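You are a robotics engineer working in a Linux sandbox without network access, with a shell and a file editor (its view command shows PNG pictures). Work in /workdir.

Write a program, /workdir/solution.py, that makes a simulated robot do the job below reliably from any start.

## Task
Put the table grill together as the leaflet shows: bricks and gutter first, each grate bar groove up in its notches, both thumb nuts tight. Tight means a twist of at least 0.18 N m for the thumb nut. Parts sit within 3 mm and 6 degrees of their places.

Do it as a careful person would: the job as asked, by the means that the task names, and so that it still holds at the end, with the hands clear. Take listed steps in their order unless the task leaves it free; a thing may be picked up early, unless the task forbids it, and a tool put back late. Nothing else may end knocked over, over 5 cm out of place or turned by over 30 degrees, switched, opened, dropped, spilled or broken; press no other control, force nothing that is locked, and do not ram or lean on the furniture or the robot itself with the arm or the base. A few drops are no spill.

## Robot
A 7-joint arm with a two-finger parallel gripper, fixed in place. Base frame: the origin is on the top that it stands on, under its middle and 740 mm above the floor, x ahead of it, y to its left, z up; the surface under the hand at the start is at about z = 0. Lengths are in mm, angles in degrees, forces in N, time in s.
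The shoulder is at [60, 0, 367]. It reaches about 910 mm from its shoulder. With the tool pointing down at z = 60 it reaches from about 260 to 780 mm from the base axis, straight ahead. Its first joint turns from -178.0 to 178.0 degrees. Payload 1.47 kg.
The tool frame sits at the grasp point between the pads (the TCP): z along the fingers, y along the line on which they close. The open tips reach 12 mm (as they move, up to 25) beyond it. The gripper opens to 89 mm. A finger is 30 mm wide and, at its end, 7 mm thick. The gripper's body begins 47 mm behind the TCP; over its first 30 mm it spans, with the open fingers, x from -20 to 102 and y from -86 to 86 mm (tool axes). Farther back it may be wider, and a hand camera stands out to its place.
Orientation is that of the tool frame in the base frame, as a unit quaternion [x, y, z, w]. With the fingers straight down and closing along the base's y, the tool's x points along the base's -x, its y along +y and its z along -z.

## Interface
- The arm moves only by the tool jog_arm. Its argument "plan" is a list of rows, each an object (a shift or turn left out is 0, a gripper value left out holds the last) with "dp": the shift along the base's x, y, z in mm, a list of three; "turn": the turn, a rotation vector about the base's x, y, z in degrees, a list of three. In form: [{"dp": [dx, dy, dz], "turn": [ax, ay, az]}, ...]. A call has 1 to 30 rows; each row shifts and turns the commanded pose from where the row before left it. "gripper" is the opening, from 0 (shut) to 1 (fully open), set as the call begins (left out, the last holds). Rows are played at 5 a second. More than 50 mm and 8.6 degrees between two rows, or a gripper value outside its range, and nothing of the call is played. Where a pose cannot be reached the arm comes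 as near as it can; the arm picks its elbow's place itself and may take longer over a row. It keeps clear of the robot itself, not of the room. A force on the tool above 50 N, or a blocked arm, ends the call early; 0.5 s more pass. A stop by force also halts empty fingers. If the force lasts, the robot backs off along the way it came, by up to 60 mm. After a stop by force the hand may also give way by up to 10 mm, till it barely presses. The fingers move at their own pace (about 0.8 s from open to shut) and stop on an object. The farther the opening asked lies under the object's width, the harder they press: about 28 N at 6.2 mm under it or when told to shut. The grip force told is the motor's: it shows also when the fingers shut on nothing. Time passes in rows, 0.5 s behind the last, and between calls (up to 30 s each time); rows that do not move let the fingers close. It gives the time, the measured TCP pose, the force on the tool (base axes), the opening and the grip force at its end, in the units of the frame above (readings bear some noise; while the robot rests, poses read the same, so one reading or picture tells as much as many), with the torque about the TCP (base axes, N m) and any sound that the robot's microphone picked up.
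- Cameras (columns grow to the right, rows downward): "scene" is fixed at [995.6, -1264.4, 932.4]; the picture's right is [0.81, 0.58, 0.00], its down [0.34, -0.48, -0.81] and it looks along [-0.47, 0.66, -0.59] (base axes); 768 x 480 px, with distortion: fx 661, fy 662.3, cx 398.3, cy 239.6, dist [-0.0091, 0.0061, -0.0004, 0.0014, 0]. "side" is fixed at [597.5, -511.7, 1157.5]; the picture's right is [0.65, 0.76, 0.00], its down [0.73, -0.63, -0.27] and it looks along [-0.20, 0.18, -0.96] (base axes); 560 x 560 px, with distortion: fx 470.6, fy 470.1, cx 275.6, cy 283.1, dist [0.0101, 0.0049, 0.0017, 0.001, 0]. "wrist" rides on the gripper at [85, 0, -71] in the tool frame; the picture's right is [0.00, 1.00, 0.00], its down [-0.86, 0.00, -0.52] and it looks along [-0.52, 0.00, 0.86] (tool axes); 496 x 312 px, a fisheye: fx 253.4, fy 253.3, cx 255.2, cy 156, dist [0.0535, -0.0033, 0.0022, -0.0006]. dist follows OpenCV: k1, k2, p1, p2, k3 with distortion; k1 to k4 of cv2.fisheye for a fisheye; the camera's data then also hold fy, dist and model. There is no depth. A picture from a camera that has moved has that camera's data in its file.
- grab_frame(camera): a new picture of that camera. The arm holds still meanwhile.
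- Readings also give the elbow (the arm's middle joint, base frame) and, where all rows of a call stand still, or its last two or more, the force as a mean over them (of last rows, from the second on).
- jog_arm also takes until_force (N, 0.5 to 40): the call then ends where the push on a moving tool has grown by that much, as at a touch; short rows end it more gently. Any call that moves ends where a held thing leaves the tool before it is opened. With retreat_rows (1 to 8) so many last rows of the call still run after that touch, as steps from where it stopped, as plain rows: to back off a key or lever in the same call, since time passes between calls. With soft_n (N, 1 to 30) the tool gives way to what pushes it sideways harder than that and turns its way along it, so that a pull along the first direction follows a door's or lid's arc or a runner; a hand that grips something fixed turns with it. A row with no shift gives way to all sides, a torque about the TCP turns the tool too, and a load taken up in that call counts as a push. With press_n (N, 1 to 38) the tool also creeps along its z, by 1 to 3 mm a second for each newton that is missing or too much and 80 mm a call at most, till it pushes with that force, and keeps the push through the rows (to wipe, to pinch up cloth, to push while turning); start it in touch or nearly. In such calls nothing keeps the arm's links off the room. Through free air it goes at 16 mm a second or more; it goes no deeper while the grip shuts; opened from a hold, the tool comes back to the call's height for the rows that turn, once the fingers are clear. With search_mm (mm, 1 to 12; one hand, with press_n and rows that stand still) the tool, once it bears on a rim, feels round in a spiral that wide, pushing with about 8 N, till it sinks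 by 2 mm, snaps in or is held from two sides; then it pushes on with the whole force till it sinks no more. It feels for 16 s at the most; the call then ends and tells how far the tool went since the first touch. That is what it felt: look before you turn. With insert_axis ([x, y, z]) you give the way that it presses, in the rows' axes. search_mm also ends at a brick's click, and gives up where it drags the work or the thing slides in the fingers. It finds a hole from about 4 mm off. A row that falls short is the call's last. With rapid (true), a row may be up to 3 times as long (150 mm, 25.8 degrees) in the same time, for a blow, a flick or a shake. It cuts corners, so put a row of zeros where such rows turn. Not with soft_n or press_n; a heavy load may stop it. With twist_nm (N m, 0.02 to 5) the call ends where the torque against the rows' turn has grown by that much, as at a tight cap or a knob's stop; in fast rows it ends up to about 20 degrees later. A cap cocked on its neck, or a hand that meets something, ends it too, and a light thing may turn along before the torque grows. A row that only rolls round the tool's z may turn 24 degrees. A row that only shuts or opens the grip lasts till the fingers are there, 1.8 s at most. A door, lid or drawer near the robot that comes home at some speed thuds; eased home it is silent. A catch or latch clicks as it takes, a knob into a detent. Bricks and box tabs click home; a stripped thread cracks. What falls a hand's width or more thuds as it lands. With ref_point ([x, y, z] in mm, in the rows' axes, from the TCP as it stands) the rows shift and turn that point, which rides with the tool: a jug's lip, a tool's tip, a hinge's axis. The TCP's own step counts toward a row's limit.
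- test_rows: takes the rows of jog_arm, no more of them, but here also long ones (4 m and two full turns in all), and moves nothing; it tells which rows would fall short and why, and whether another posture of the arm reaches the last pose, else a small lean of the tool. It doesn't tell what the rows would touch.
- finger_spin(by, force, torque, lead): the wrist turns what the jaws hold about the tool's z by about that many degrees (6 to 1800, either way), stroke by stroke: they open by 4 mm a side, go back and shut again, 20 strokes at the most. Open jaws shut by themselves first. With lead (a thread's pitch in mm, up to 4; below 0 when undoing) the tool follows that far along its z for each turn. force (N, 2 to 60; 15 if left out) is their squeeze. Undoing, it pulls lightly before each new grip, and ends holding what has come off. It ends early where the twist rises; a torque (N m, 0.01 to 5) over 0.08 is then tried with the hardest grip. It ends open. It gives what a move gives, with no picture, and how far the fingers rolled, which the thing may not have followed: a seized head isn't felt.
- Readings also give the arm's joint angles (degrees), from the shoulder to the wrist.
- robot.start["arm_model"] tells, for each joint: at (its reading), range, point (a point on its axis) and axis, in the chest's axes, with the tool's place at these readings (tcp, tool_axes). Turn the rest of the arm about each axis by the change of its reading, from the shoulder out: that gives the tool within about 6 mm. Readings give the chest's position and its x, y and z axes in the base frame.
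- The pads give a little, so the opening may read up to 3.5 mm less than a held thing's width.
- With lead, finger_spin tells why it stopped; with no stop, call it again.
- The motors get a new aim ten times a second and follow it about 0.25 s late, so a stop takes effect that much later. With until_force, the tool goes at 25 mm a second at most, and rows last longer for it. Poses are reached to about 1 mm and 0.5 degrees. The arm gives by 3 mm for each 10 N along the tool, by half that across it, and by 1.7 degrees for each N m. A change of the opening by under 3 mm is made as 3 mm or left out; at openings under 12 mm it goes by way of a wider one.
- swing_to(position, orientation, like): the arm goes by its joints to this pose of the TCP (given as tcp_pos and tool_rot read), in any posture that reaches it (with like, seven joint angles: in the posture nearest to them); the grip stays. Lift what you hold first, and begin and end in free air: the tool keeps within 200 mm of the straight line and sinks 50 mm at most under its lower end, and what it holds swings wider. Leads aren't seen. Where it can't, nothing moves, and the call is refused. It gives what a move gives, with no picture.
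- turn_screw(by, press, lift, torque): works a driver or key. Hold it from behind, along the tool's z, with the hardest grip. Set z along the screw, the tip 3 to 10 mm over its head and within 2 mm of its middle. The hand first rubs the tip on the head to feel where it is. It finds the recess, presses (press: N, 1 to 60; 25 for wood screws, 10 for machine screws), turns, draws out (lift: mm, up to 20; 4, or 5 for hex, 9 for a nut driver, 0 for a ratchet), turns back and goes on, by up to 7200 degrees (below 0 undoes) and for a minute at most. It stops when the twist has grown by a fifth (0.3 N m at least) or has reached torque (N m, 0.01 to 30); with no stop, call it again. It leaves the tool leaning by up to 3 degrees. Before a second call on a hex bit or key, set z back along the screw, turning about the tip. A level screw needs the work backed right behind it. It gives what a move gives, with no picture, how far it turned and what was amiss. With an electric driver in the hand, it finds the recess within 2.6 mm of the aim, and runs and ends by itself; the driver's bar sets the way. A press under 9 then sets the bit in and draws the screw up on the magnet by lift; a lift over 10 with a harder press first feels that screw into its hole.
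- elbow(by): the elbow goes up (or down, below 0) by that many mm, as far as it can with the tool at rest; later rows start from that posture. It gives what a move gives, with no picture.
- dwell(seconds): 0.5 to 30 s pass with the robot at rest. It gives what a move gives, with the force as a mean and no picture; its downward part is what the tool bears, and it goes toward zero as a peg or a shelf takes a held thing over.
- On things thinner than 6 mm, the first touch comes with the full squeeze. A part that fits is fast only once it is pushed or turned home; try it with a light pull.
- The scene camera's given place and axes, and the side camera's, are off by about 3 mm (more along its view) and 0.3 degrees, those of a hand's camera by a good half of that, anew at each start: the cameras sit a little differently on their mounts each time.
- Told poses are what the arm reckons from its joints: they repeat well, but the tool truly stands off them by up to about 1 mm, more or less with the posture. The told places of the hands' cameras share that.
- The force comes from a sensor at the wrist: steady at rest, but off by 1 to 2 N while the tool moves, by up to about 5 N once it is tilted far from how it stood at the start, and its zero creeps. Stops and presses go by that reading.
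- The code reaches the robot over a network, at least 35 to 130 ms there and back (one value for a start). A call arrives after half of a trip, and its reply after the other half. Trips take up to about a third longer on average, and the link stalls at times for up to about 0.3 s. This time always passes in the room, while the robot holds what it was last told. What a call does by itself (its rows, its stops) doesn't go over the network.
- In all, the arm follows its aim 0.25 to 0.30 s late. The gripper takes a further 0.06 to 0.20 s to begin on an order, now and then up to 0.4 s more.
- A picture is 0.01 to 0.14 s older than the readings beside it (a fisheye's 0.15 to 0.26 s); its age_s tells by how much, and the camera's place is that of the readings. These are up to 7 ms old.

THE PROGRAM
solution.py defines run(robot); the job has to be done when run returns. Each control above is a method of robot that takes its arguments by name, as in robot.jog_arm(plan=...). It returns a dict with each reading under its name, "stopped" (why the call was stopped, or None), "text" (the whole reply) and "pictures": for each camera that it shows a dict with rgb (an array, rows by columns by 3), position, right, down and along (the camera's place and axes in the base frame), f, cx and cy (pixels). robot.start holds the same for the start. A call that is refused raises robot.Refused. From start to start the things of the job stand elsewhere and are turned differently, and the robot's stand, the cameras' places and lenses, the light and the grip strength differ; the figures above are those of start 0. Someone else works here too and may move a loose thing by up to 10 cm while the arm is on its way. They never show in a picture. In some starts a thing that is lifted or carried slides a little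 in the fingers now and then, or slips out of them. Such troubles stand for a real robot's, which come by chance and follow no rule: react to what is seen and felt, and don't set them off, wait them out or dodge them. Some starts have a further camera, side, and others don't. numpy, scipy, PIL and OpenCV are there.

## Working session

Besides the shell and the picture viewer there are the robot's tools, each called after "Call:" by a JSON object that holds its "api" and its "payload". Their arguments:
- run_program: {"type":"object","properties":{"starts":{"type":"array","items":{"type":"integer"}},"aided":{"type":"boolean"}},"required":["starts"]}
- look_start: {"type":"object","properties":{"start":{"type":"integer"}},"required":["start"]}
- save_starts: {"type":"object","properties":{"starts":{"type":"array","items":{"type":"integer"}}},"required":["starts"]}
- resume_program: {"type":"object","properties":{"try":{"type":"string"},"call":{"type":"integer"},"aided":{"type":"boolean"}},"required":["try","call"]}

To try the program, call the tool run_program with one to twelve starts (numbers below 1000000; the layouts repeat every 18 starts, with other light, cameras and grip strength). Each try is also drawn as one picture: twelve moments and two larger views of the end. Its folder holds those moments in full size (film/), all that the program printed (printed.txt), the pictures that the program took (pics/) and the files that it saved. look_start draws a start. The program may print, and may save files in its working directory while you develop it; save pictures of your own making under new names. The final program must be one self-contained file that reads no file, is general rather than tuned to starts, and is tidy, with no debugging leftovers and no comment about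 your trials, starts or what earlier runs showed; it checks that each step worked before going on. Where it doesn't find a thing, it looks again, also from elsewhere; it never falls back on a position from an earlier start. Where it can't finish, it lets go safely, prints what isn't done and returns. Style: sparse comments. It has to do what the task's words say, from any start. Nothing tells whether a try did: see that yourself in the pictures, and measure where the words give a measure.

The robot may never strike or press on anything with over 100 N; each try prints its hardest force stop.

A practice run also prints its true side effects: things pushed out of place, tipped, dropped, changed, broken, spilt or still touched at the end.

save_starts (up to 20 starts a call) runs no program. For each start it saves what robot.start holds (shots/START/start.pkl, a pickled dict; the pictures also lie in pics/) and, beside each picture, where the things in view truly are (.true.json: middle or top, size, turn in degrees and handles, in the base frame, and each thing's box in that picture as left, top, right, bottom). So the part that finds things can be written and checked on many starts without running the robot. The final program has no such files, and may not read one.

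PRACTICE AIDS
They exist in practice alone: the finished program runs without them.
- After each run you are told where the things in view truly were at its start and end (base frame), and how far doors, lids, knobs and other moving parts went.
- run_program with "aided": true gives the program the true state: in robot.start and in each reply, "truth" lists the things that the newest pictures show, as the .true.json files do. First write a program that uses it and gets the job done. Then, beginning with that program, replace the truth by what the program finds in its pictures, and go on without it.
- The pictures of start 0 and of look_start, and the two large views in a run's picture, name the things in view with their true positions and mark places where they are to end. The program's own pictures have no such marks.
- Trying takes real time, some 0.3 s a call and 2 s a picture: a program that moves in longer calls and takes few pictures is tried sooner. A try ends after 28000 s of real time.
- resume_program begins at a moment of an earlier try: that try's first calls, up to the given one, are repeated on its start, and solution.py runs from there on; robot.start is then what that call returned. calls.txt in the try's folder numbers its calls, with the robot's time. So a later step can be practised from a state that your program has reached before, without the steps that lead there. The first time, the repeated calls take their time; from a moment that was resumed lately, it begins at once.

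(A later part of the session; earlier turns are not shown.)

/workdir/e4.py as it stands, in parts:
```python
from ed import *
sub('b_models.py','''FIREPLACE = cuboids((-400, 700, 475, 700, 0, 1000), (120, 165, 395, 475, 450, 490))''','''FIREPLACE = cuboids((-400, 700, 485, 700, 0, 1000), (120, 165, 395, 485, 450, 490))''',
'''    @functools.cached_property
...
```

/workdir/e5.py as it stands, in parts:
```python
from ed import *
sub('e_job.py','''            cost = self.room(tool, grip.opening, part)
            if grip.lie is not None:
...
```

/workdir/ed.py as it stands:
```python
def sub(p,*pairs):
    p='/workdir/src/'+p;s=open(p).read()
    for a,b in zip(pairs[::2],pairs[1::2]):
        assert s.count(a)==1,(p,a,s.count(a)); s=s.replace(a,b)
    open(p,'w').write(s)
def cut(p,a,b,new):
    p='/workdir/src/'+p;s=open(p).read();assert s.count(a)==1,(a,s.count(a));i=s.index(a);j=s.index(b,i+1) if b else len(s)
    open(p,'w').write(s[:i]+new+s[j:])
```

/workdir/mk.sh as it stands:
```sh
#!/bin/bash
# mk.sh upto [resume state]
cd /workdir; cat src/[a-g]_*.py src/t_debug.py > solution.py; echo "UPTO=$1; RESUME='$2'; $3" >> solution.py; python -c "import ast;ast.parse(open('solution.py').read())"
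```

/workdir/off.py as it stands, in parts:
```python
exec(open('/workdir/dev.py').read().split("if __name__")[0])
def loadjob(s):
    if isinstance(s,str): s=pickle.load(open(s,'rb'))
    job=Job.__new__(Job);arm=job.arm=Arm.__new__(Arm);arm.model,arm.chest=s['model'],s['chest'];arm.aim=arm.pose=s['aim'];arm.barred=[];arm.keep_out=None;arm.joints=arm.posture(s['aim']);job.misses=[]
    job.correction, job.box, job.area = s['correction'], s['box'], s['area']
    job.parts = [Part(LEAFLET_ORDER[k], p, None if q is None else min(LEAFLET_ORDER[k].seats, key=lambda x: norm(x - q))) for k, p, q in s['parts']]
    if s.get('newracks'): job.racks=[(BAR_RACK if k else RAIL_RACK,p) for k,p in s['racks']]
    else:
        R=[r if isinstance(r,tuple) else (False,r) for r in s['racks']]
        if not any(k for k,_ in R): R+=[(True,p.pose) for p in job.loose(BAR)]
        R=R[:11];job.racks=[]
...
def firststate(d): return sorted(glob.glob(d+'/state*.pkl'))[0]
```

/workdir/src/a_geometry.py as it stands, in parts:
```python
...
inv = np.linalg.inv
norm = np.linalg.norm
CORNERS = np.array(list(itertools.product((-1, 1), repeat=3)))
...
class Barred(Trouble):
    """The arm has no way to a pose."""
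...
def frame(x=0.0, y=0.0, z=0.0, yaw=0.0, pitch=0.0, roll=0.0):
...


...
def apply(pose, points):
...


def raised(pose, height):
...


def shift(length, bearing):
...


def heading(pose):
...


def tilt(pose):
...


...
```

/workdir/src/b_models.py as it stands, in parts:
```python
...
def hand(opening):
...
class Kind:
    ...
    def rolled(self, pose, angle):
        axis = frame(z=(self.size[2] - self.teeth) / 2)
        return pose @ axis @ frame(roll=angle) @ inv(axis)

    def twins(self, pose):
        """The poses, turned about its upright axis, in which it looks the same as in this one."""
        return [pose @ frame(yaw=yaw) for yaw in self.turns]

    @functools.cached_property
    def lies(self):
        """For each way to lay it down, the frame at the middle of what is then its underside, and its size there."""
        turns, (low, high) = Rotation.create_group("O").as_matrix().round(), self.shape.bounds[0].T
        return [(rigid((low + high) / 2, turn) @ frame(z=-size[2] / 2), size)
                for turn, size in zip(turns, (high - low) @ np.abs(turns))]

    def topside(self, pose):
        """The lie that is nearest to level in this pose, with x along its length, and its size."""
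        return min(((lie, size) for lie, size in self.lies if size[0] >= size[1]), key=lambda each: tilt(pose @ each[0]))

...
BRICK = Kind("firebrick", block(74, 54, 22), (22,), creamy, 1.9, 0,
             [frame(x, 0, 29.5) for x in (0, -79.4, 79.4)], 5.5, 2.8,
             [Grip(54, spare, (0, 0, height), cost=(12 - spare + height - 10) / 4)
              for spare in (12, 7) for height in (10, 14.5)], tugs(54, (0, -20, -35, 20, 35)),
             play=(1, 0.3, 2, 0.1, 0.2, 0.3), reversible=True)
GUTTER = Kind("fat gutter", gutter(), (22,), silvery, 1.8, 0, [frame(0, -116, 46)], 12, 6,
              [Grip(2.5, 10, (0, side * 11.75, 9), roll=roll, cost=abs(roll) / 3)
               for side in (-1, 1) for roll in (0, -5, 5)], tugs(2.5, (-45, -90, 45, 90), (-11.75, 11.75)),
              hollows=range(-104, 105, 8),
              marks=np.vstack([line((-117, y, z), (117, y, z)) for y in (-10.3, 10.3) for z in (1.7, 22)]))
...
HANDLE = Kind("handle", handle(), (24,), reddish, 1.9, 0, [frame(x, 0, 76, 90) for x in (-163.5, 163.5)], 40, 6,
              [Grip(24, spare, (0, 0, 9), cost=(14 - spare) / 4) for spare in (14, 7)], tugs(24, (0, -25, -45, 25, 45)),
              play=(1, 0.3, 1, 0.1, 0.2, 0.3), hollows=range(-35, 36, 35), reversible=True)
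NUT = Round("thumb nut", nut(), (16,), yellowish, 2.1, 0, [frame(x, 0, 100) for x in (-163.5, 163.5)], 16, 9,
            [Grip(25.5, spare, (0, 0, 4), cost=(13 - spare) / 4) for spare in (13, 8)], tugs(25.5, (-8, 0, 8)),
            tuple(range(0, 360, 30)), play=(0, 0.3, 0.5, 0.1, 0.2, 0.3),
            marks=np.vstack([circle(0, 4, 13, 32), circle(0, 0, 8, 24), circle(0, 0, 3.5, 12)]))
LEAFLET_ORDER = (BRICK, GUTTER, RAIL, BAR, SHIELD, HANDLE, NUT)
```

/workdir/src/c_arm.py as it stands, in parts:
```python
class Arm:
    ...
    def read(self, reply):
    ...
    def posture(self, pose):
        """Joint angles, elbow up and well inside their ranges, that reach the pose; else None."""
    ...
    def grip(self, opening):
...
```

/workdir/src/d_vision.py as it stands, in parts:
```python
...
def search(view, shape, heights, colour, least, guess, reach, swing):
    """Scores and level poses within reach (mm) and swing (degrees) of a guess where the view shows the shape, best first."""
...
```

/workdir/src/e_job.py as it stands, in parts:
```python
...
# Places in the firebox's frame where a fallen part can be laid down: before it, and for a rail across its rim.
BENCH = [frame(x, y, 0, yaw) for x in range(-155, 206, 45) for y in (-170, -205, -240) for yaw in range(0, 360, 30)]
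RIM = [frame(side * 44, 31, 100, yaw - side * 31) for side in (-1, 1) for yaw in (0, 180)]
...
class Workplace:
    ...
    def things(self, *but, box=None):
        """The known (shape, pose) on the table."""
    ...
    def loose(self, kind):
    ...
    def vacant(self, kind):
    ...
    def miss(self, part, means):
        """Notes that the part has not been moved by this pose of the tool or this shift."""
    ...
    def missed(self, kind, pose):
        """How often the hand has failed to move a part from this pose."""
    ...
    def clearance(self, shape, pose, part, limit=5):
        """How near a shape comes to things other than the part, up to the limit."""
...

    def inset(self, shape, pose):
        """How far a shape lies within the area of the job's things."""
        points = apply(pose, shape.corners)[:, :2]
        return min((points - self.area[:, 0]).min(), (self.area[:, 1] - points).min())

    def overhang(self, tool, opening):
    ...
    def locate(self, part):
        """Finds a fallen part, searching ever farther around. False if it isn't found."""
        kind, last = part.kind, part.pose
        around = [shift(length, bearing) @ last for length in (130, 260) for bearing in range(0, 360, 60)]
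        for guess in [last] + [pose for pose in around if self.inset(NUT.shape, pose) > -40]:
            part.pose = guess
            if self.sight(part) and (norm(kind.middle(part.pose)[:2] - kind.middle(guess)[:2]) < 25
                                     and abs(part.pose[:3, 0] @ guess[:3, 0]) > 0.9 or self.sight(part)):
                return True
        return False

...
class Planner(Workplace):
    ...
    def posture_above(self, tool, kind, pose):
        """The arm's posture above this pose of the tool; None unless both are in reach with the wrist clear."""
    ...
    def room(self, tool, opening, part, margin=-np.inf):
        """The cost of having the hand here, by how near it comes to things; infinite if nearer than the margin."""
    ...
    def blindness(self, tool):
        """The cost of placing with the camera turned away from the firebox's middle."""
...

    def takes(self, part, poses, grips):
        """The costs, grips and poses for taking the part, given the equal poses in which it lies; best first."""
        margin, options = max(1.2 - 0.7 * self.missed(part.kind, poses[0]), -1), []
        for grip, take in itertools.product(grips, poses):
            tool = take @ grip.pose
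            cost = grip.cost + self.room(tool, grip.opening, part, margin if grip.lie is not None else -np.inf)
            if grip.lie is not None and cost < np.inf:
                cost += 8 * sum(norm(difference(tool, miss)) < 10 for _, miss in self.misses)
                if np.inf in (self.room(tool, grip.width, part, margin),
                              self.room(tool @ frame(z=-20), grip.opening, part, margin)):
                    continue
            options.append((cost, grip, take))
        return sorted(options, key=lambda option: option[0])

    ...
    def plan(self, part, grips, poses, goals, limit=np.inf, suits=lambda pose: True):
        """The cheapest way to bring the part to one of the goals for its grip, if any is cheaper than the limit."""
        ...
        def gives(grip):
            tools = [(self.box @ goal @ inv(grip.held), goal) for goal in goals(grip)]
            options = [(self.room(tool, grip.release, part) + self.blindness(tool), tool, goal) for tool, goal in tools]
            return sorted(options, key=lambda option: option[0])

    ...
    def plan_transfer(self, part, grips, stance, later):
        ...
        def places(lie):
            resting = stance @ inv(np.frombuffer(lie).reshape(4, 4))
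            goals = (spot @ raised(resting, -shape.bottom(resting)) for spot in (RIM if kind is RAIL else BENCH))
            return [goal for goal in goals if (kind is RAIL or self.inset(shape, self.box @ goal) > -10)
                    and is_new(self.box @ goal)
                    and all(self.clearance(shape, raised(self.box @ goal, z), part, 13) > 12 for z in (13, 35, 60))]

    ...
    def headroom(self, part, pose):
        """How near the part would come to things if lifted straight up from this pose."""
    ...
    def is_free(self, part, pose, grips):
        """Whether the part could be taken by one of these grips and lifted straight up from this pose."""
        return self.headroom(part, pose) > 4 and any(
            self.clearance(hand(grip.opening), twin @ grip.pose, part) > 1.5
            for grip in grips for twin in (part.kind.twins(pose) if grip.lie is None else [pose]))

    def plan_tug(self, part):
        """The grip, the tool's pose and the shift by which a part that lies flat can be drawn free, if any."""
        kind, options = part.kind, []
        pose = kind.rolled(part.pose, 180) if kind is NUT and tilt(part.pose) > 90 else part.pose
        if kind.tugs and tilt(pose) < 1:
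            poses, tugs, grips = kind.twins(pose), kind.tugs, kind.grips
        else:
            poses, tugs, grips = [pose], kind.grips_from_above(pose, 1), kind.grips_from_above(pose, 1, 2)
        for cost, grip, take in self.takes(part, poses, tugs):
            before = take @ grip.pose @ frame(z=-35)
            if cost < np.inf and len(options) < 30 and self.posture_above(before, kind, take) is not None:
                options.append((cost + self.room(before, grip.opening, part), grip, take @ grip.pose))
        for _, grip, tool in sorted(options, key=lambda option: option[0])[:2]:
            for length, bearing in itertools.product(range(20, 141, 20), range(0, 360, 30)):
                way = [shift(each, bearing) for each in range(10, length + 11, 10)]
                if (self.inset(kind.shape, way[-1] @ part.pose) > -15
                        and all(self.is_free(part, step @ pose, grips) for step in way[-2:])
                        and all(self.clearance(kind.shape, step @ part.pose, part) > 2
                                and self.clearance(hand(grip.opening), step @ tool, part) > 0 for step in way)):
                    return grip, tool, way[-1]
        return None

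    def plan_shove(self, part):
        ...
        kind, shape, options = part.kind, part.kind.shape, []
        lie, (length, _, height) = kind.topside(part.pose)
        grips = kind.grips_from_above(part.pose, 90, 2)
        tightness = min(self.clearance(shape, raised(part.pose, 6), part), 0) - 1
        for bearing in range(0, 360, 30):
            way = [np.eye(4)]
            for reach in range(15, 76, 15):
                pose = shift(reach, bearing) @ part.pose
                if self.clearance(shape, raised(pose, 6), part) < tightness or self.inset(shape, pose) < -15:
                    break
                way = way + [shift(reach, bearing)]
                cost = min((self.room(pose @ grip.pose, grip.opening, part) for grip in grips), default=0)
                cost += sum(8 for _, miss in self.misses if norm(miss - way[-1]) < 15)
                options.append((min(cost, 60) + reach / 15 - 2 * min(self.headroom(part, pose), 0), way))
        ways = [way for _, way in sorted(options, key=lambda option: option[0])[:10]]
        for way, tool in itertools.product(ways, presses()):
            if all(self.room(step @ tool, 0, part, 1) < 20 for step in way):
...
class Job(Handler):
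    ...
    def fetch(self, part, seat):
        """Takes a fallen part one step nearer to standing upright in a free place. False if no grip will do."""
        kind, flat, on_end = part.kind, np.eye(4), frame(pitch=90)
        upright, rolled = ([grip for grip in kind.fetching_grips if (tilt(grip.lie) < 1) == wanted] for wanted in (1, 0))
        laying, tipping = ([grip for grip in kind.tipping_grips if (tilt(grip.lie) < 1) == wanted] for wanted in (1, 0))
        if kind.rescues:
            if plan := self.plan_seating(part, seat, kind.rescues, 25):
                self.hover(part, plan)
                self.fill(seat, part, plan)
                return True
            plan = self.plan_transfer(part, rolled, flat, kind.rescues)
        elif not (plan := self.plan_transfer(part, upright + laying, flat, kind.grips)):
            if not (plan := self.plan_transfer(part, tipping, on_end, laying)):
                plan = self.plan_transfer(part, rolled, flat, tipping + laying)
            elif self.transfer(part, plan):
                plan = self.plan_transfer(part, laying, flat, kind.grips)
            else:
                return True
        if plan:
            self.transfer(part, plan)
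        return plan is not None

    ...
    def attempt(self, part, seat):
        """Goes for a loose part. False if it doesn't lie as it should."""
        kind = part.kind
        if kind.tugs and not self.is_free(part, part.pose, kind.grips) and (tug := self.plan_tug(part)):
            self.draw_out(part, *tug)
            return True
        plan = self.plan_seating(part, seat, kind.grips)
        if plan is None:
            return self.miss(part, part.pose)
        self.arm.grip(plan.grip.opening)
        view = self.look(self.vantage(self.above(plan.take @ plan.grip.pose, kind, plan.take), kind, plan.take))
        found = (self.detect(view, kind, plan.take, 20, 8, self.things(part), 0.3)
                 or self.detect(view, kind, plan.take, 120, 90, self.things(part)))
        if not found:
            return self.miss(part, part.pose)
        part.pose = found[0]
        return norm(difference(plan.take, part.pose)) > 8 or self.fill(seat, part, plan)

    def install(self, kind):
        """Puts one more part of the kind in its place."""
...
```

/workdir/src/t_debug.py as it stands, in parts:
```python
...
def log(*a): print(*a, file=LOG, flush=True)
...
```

```bash
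cd /workdir && python - <<'E'
from ed import *
sub('e_job.py','''    def inset(self, shape, pose):
        """How far a shape lies within the area of the job's things."""
        points = apply(pose, shape.corners)[:, :2]
        return min((points - self.area[:, 0]).min(), (self.area[:, 1] - points).min())
''','''    def insets(self, shape, pose):
        """How far a shape lies within each side of the area of the job's things."""
        points = apply(pose, shape.corners)[:, :2]
        return np.r_[points.min(0) - self.area[:, 0], self.area[:, 1] - points.max(0)]

    def strays(self, part, pose):
        """Whether the part would leave that area by moving to this pose, or get farther out."""
        now, then = (self.insets(part.kind.shape, each) for each in (part.pose, pose))
        return (then < np.minimum(now - 1, -15)).any()
''',"self.inset(NUT.shape, pose) > -40","self.insets(NUT.shape, pose).min() > -40",
"self.inset(shape, self.box @ goal) > -10","self.insets(shape, self.box @ goal).min() > -10",
"if (self.inset(kind.shape, way[-1] @ part.pose) > -15","if (not self.strays(part, way[-1] @ part.pose)",
"or self.inset(shape, pose) < -15:","or self.strays(part, pose):",
"""            self.clearance(hand(grip.opening), twin @ grip.pose, part) > 1.5
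""","""            self.clearance(hand(grip.opening), twin @ grip.pose, part) > 1.5
            and self.posture_above(twin @ grip.pose, part.kind, twin) is not None
""","for x in range(-155, 206, 45)","for x in range(-200, 206, 25)")
E
./mk.sh 7 '' '' && cat > ms.py <<'E'
"""ms.py N [kinds]: offline planning when a thing has been moved"""
import os
os.environ['OMP_NUM_THREADS']=os.environ['OPENBLAS_NUM_THREADS']='1'
exec(open('/workdir/off.py').read())
import re
STATES={}
for d in sorted(glob.glob('/workdir/runs/0[34]*')):
    if os.path.exists(d+'/log.txt') and re.search(r'PREPARED.*\[0, 0, 0, 0, 0, 0, 0\]',open(d+'/log.txt').read()): STATES[int(d.split('start')[1])%18]=firststate(d)
def setup(seed):
    rng=np.random.default_rng(seed);job=loadjob(STATES[seed%18]);kind=KINDS[rng.integers(len(KINDS))];skip=rng.integers(len(kind.seats))*(rng.random()<0.5)
    for k in LEAFLET_ORDER:
        while job.vacant(k):
            part=max(job.loose(k),key=lambda e:norm(e.pose[:2,3]))
            if k is kind and len(k.seats)-len(job.vacant(k))==skip: break
            part.seat=job.vacant(k)[0]
        if k is kind: break
    for _ in range(500):
        p=shift(rng.uniform(50,100),rng.uniform(0,360))@part.pose@frame(yaw=rng.uniform(-8,8));c=apply(p,kind.shape.corners)[:,:2]
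        if job.clearance(kind.shape,p,part)>4 and (c.max(0)<job.area[:,1]+(15,45)).all() and c[:,0].min()>100: break
    else: return None
    part.pose=p;return job,part
def mock(job,out):
    arm=job.arm;arm.holding=None;arm.grip=lambda o:None
    def swing(p):
        j=arm.posture(p)
        if j is None: out.append('BARRED');raise Barred('x')
        arm.joints=j;arm.aim=arm.pose=p
    arm.swing=swing;job.look=lambda p=None:swing(p);job.locate=lambda part:True
    job.detect=lambda view,kind,guess,*a:[guess]
    def pick(part,grip):
        tool=part.pose@grip.pose;c=min(job.clearance(hand(grip.opening),raised(tool,z) if grip.lie is None else tool@frame(z=-z),part) for z in (0,15,30));h=job.headroom(part,part.pose)
        if c>0 and h>-1: return True
        out.append(f'miss(c{c:.0f},h{h:.0f})');return job.miss(part,tool)
    def fill(seat,part,plan):
        if not pick(part,plan.grip): return job.missed(part.kind,part.pose)<2
        part.seat=seat;out.append('OK');return True
    def transfer(part,plan):
        part.pose=plan.take
        if not pick(part,plan.grip): return False
        part.pose=job.box@plan.goal;out.append(f'T{tilt(plan.goal):.0f}');return True
    def draw_out(part,grip,tool,ch):
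        job.miss(part,tool);c=min(job.clearance(hand(grip.opening),tool@frame(z=-z),part) for z in (0,15,35))
        if c>-0.5: part.pose=ch@part.pose;out.append(f'tug{norm(ch[:3,3]):.0f}')
        else: out.append(f'tugmiss({c:.0f})')
    def shove(part,tool,ch): job.miss(part,ch);part.pose=ch@part.pose;out.append('shove')
    job.fill,job.transfer,job.draw_out,job.shove=fill,transfer,draw_out,shove
def one(seed):
    s=setup(seed)
    if not s: return None
    job,part=s;out=[];mock(job,out);p=part.pose;t0=time.time();job.loose=lambda k:[part]
    try: job.install(part.kind)
    except Trouble as e: out.append('FAIL')
    return f'{seed} {part.kind.name[-5:]} {p[:2,3].round()} uv {apply(inv(job.box),p[:3,3])[:2].round()} '+' '.join(out)[:150]+f' {time.time()-t0:.0f}s'+' FAIL'*(out[-1]=='FAIL')
KINDS=[BRICK,GUTTER,HANDLE,NUT]
if __name__=='__main__':
    from multiprocessing import Pool
    seeds=eval(sys.argv[1])
    with Pool(2) as p: R=[r for r in p.map(one,seeds,1) if r]
    print(len(R),'cases;',sum(bool(re.search(r'\] (tug\d+ )?OK',r)) for r in R),'plain');print(*[r for r in R if not re.search(r'\] (tug\d+ )?OK',r)],sep='\n')
E
timeout 570 python ms.py 'range(200)'
```

```text
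200 cases; 187 plain
3 b nut [ 322. -315.] uv [ 49. -95.] tugmiss(-2) tugmiss(-2) tugmiss(-2) tugmiss(-2) tugmiss(-2) tugmiss(-2) tugmiss(-2) tugmiss(-2) tugmiss(-2) tugmiss(-2) tugmiss(-2) tugmiss(-2) tugmis 25s FAIL
6 utter [327. 146.] uv [463. -72.] T0 OK 3s
24 utter [333.  62.] uv [380. -80.] tugmiss(-5) tugmiss(-5) tugmiss(-5) tugmiss(-5) tugmiss(-5) tugmiss(-5) tugmiss(-5) tugmiss(-5) tugmiss(-5) tugmiss(-5) tugmiss(-5) tugmiss(-5) tugmis 12s FAIL
44 andle [414. -93.] uv [ 233. -167.] miss(c-0,h5) miss(c-0,h5) shove T0 OK 21s
47 brick [ 370. -535.] uv [-164. -153.] miss(c-3,h5) miss(c-3,h5) shove T0 OK 19s
49 brick [ 405. -419.] uv [ -98. -154.] miss(c5,h-16) miss(c5,h-16) shove tug30 OK 12s
113 utter [259.  68.] uv [375.  67.] tugmiss(-2) tugmiss(-2) tugmiss(-2) tugmiss(-2) tugmiss(-2) tugmiss(-2) tugmiss(-2) tugmiss(-2) tugmiss(-2) tugmiss(-2) tugmiss(-2) tugmiss(-2) tugmis 13s FAIL
135 utter [347.  74.] uv [362. -98.] tugmiss(-4) tugmiss(-4) tugmiss(-4) tugmiss(-4) tugmiss(-4) tugmiss(-4) tugmiss(-4) tugmiss(-4) tugmiss(-4) tugmiss(-4) tugmiss(-4) tugmiss(-4) tugmis 13s FAIL
158 utter [226.  85.] uv [375.  41.] miss(c5,h-15) miss(c5,h-15) shove OK 8s
164 andle [ 394. -124.] uv [ 199. -141.] miss(c-3,h5) miss(c-3,h5) shove tug30 OK 17s
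185 utter [252. 150.] uv [456.  81.] miss(c5,h-7) miss(c5,h-7) shove OK 2s
194 b nut [ 365. -201.] uv [  93. -106.] tugmiss(-1) tugmiss(-1) tugmiss(-1) tugmiss(-1) tugmiss(-1) tugmiss(-1) tugmiss(-1) tugmiss(-1) tugmiss(-1) tugmiss(-1) tugmiss(-1) tugmiss(-1) tugmis 27s FAIL
199 utter [328. 150.] uv [473. -75.] T0 OK 2s
```

```bash
cd /workdir && python - <<'E'
from ed import *
sub('e_job.py','''            tool = take @ grip.pose
            cost = grip.cost + self.room(tool, grip.opening, part, margin if grip.lie is not None else -np.inf)
            if grip.lie is not None and cost < np.inf:
''','''            tool, usual = take @ grip.pose, grip in part.kind.grips
            cost = grip.cost + self.room(tool, grip.opening, part, -np.inf if usual else margin)
            if not usual and cost < np.inf:
''','''        if kind.tugs and not self.is_free(part, part.pose, kind.grips) and (tug := self.plan_tug(part)):
            self.draw_out(part, *tug)
            return True
''','''        if kind.tugs and not self.is_free(part, part.pose, kind.grips):
            if self.missed(kind, part.pose) < 3 and (tug := self.plan_tug(part)):
                self.draw_out(part, *tug)
                return True
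            if self.headroom(part, part.pose) < 0:
                return self.miss(part, part.pose)
''',"option[0])[:2]:","option[0])[:4]:")
E
./mk.sh 7 '' '' && timeout 570 python ms.py '[3,6,24,44,47,49,113,135,158,164,185,194,199]+list(range(200,400))'
```

```text
213 cases; 195 plain
3 b nut [ 322. -315.] uv [ 49. -95.] FAIL 12s FAIL
6 utter [327. 146.] uv [463. -72.] T0 OK 3s
24 utter [333.  62.] uv [380. -80.] miss(c-4,h5) miss(c-4,h5) shove OK 2s
44 andle [414. -93.] uv [ 233. -167.] miss(c-0,h5) miss(c-0,h5) shove T0 OK 9s
47 brick [ 370. -535.] uv [-164. -153.] miss(c-3,h5) miss(c-3,h5) shove T0 OK 8s
49 brick [ 405. -419.] uv [ -98. -154.] shove tug30 OK 17s
113 utter [259.  68.] uv [375.  67.] shove OK 2s
135 utter [347.  74.] uv [362. -98.] miss(c-5,h5) miss(c-5,h5) shove OK 2s
158 utter [226.  85.] uv [375.  41.] shove OK 1s
164 andle [ 394. -124.] uv [ 199. -141.] miss(c-3,h5) miss(c-3,h5) shove tug30 OK 20s
185 utter [252. 150.] uv [456.  81.] shove OK 1s
194 b nut [ 365. -201.] uv [  93. -106.] FAIL 11s FAIL
199 utter [328. 150.] uv [473. -75.] T0 OK 2s
267 andle [404. -66.] uv [ 283. -162.] miss(c-7,h5) miss(c-7,h5) shove OK 2s
290 utter [321. 162.] uv [477. -42.] shove OK 2s
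302 b nut [ 334. -243.] uv [ 50. -76.] FAIL 12s FAIL
381 b nut [ 322. -324.] uv [ 40. -96.] FAIL 12s FAIL
399 b nut [ 322. -265.] uv [ 99. -92.] FAIL 11s FAIL
```

```bash
cd /workdir && python - <<'E'
from ed import *
sub('e_job.py','''    def insets(self, shape, pose):
        """How far a shape lies within each side of the area of the job's things."""
        points = apply(pose, shape.corners)[:, :2]
''','''    def insets(self, pose, corners):
        """How far these corners lie within each side of the area of the job's things."""
        points = apply(pose, corners)[:, :2]
''',"self.insets(part.kind.shape, each)","self.insets(each, part.kind.shape.corners)",
"self.insets(NUT.shape, pose).min() > -40","self.insets(pose, CORNERS).min() > -28",
"self.insets(shape, self.box @ goal).min() > -10","self.insets(self.box @ goal, shape.corners).min() > -10",
'''    def takes(self, part, poses, grips):''','''    def brink(self, tool, grip, kind):
        """The cost of standing a tall part where it could topple off the table, most likely along the pads."""
        reach = max(np.ptp(apply(tool @ grip.held, kind.shape.corners)[:, 2]) - 90, 0)
        return max(0, -self.insets(frame(*tool[:3, 3], heading(tool)), CORNERS * (reach, 0.6 * reach, 0)).min()) / 5

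    def takes(self, part, poses, grips):''',
'''            options = [(self.room(tool, grip.release, part) + self.blindness(tool), tool, goal) for tool, goal in tools]
''','''            options = [(self.room(tool, grip.release, part) + self.blindness(tool) + self.brink(tool, grip, part.kind),
                        tool, goal) for tool, goal in tools]
''','''        upright, rolled = ([grip for grip in kind.fetching_grips if (tilt(grip.lie) < 1) == wanted] for wanted in (1, 0))
        laying, tipping = ([grip for grip in kind.tipping_grips if (tilt(grip.lie) < 1) == wanted] for wanted in (1, 0))
''','''        (upright, rolled), (laying, tipping) = map(kind.by_side, (kind.fetching_grips, kind.tipping_grips))
''')
sub('b_models.py','''    @functools.cached_property
    def tipping_grips(self):
        """Grips that''','''    def by_side(self, grips):
        """The grips that are meant for it standing upright, and those for when its wrong side is up."""
        return ([grip for grip in grips if tilt(grip.lie) < 1],
                [grip for grip in grips if 1 < tilt(grip.lie) < (179 if self.reversible else 181)])

    @functools.cached_property
    def tipping_grips(self):
        """Grips that''')
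E
sed -i 's/out.append(f.T cost {plan.grip.cost:.1f} room {job.room(tool,plan.grip.opening,part):.1f} lean {180-tilt(tool):.0f} -> t{tilt(plan.goal):.0f}.)/out.append(f"T cost {plan.grip.cost:.1f} room {job.room(tool,plan.grip.opening,part):.1f} lean {180-tilt(tool):.0f} -> t{tilt(plan.goal):.0f} {part.kind.middle(plan.goal).round()} psi {heading(plan.goal@inv(plan.grip.held)):.0f}")/' fp.py
./mk.sh 7 '' '' && ls runs/045_start64/drop* | head -3 && timeout 550 python fp.py 045_61:833 045_61:804 045_64:47 045_64:86 045_60:$(ls runs/045_start60/drop* | sed -n 2p | grep -o '[1-9][0-9]*.pkl' | cut -d. -f1) 045_62:$(ls runs/045_start62/drop* | sed -n 2p | grep -o '[1-9][0-9]*.pkl' | cut -d. -f1); python reg.py
```

```text
runs/045_start64/drop0047.pkl
runs/045_start64/drop0086.pkl
runs/045_start64/drop0129.pkl
045_61:833 e bar [  23. -207.    8.] t180 head 5 T cost 0.0 room 0.0 lean 50 -> t90 [ 192. -170.   95.] psi 180; T cost 0.0 room 0.0 lean 40 -> t0 [   0. -240.   13.] psi 0 6s
045_61:804 e bar [-325.  125.    8.] t180 head 5 T cost 5.8 room 0.9 lean 20 -> t180 [  25. -205.    8.] psi 150 5s
045_64:47 brick [-261. -229.   11.] t0 head 5 T cost 0.0 room 0.7 lean 50 -> t0 [-175. -205.   11.] psi 150 5s
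045_64:86 brick [ 189. -251.   37.] t90 head 5 T cost 0.0 room 0.0 lean 40 -> t0 [-175. -240.   11.] psi -180 2s
045_60:61 brick [  7. -38.  62.] t83 head 5 T cost 0.0 room 0.0 lean 10 -> t90 [ 125. -205.   27.] psi 150 9s
045_62:56 brick [22. 24. 64.] t90 head 5 T cost 4.6 room 0.0 lean 50 -> t0 [-125. -205.   11.] psi 180 2s
0 ................. tug-ter(18,91)(47,88) ter3(26,68)
1 ................. ter0(26,64) dle0(140,58)
2 ................. dle0(151,59)
3 ................. tug-ter(7,57)(42,62) ter3(15,60) dle0(105,61)
4 ................. 
5 ................. ter3(19,56)
6 ................. ter3(20,69) dle0(138,69)
7 ................. 
8 ................. ter3(23,55) dle0(146,72)
9 ................. ter3(29,78)
10 ................. 
11 ................. ter3(17,60) eld2(-12,103)
12 ................. tug-ter(9,84)(47,77) ter3(11,82)
13 ................. ter0(28,63) dle0(136,70)
14 ................. ter3(24,93) eld2(10,118)
15 ................. ter3(11,74)
16 ................. ter3(20,66)
17 ................. ter3(30,67)
```

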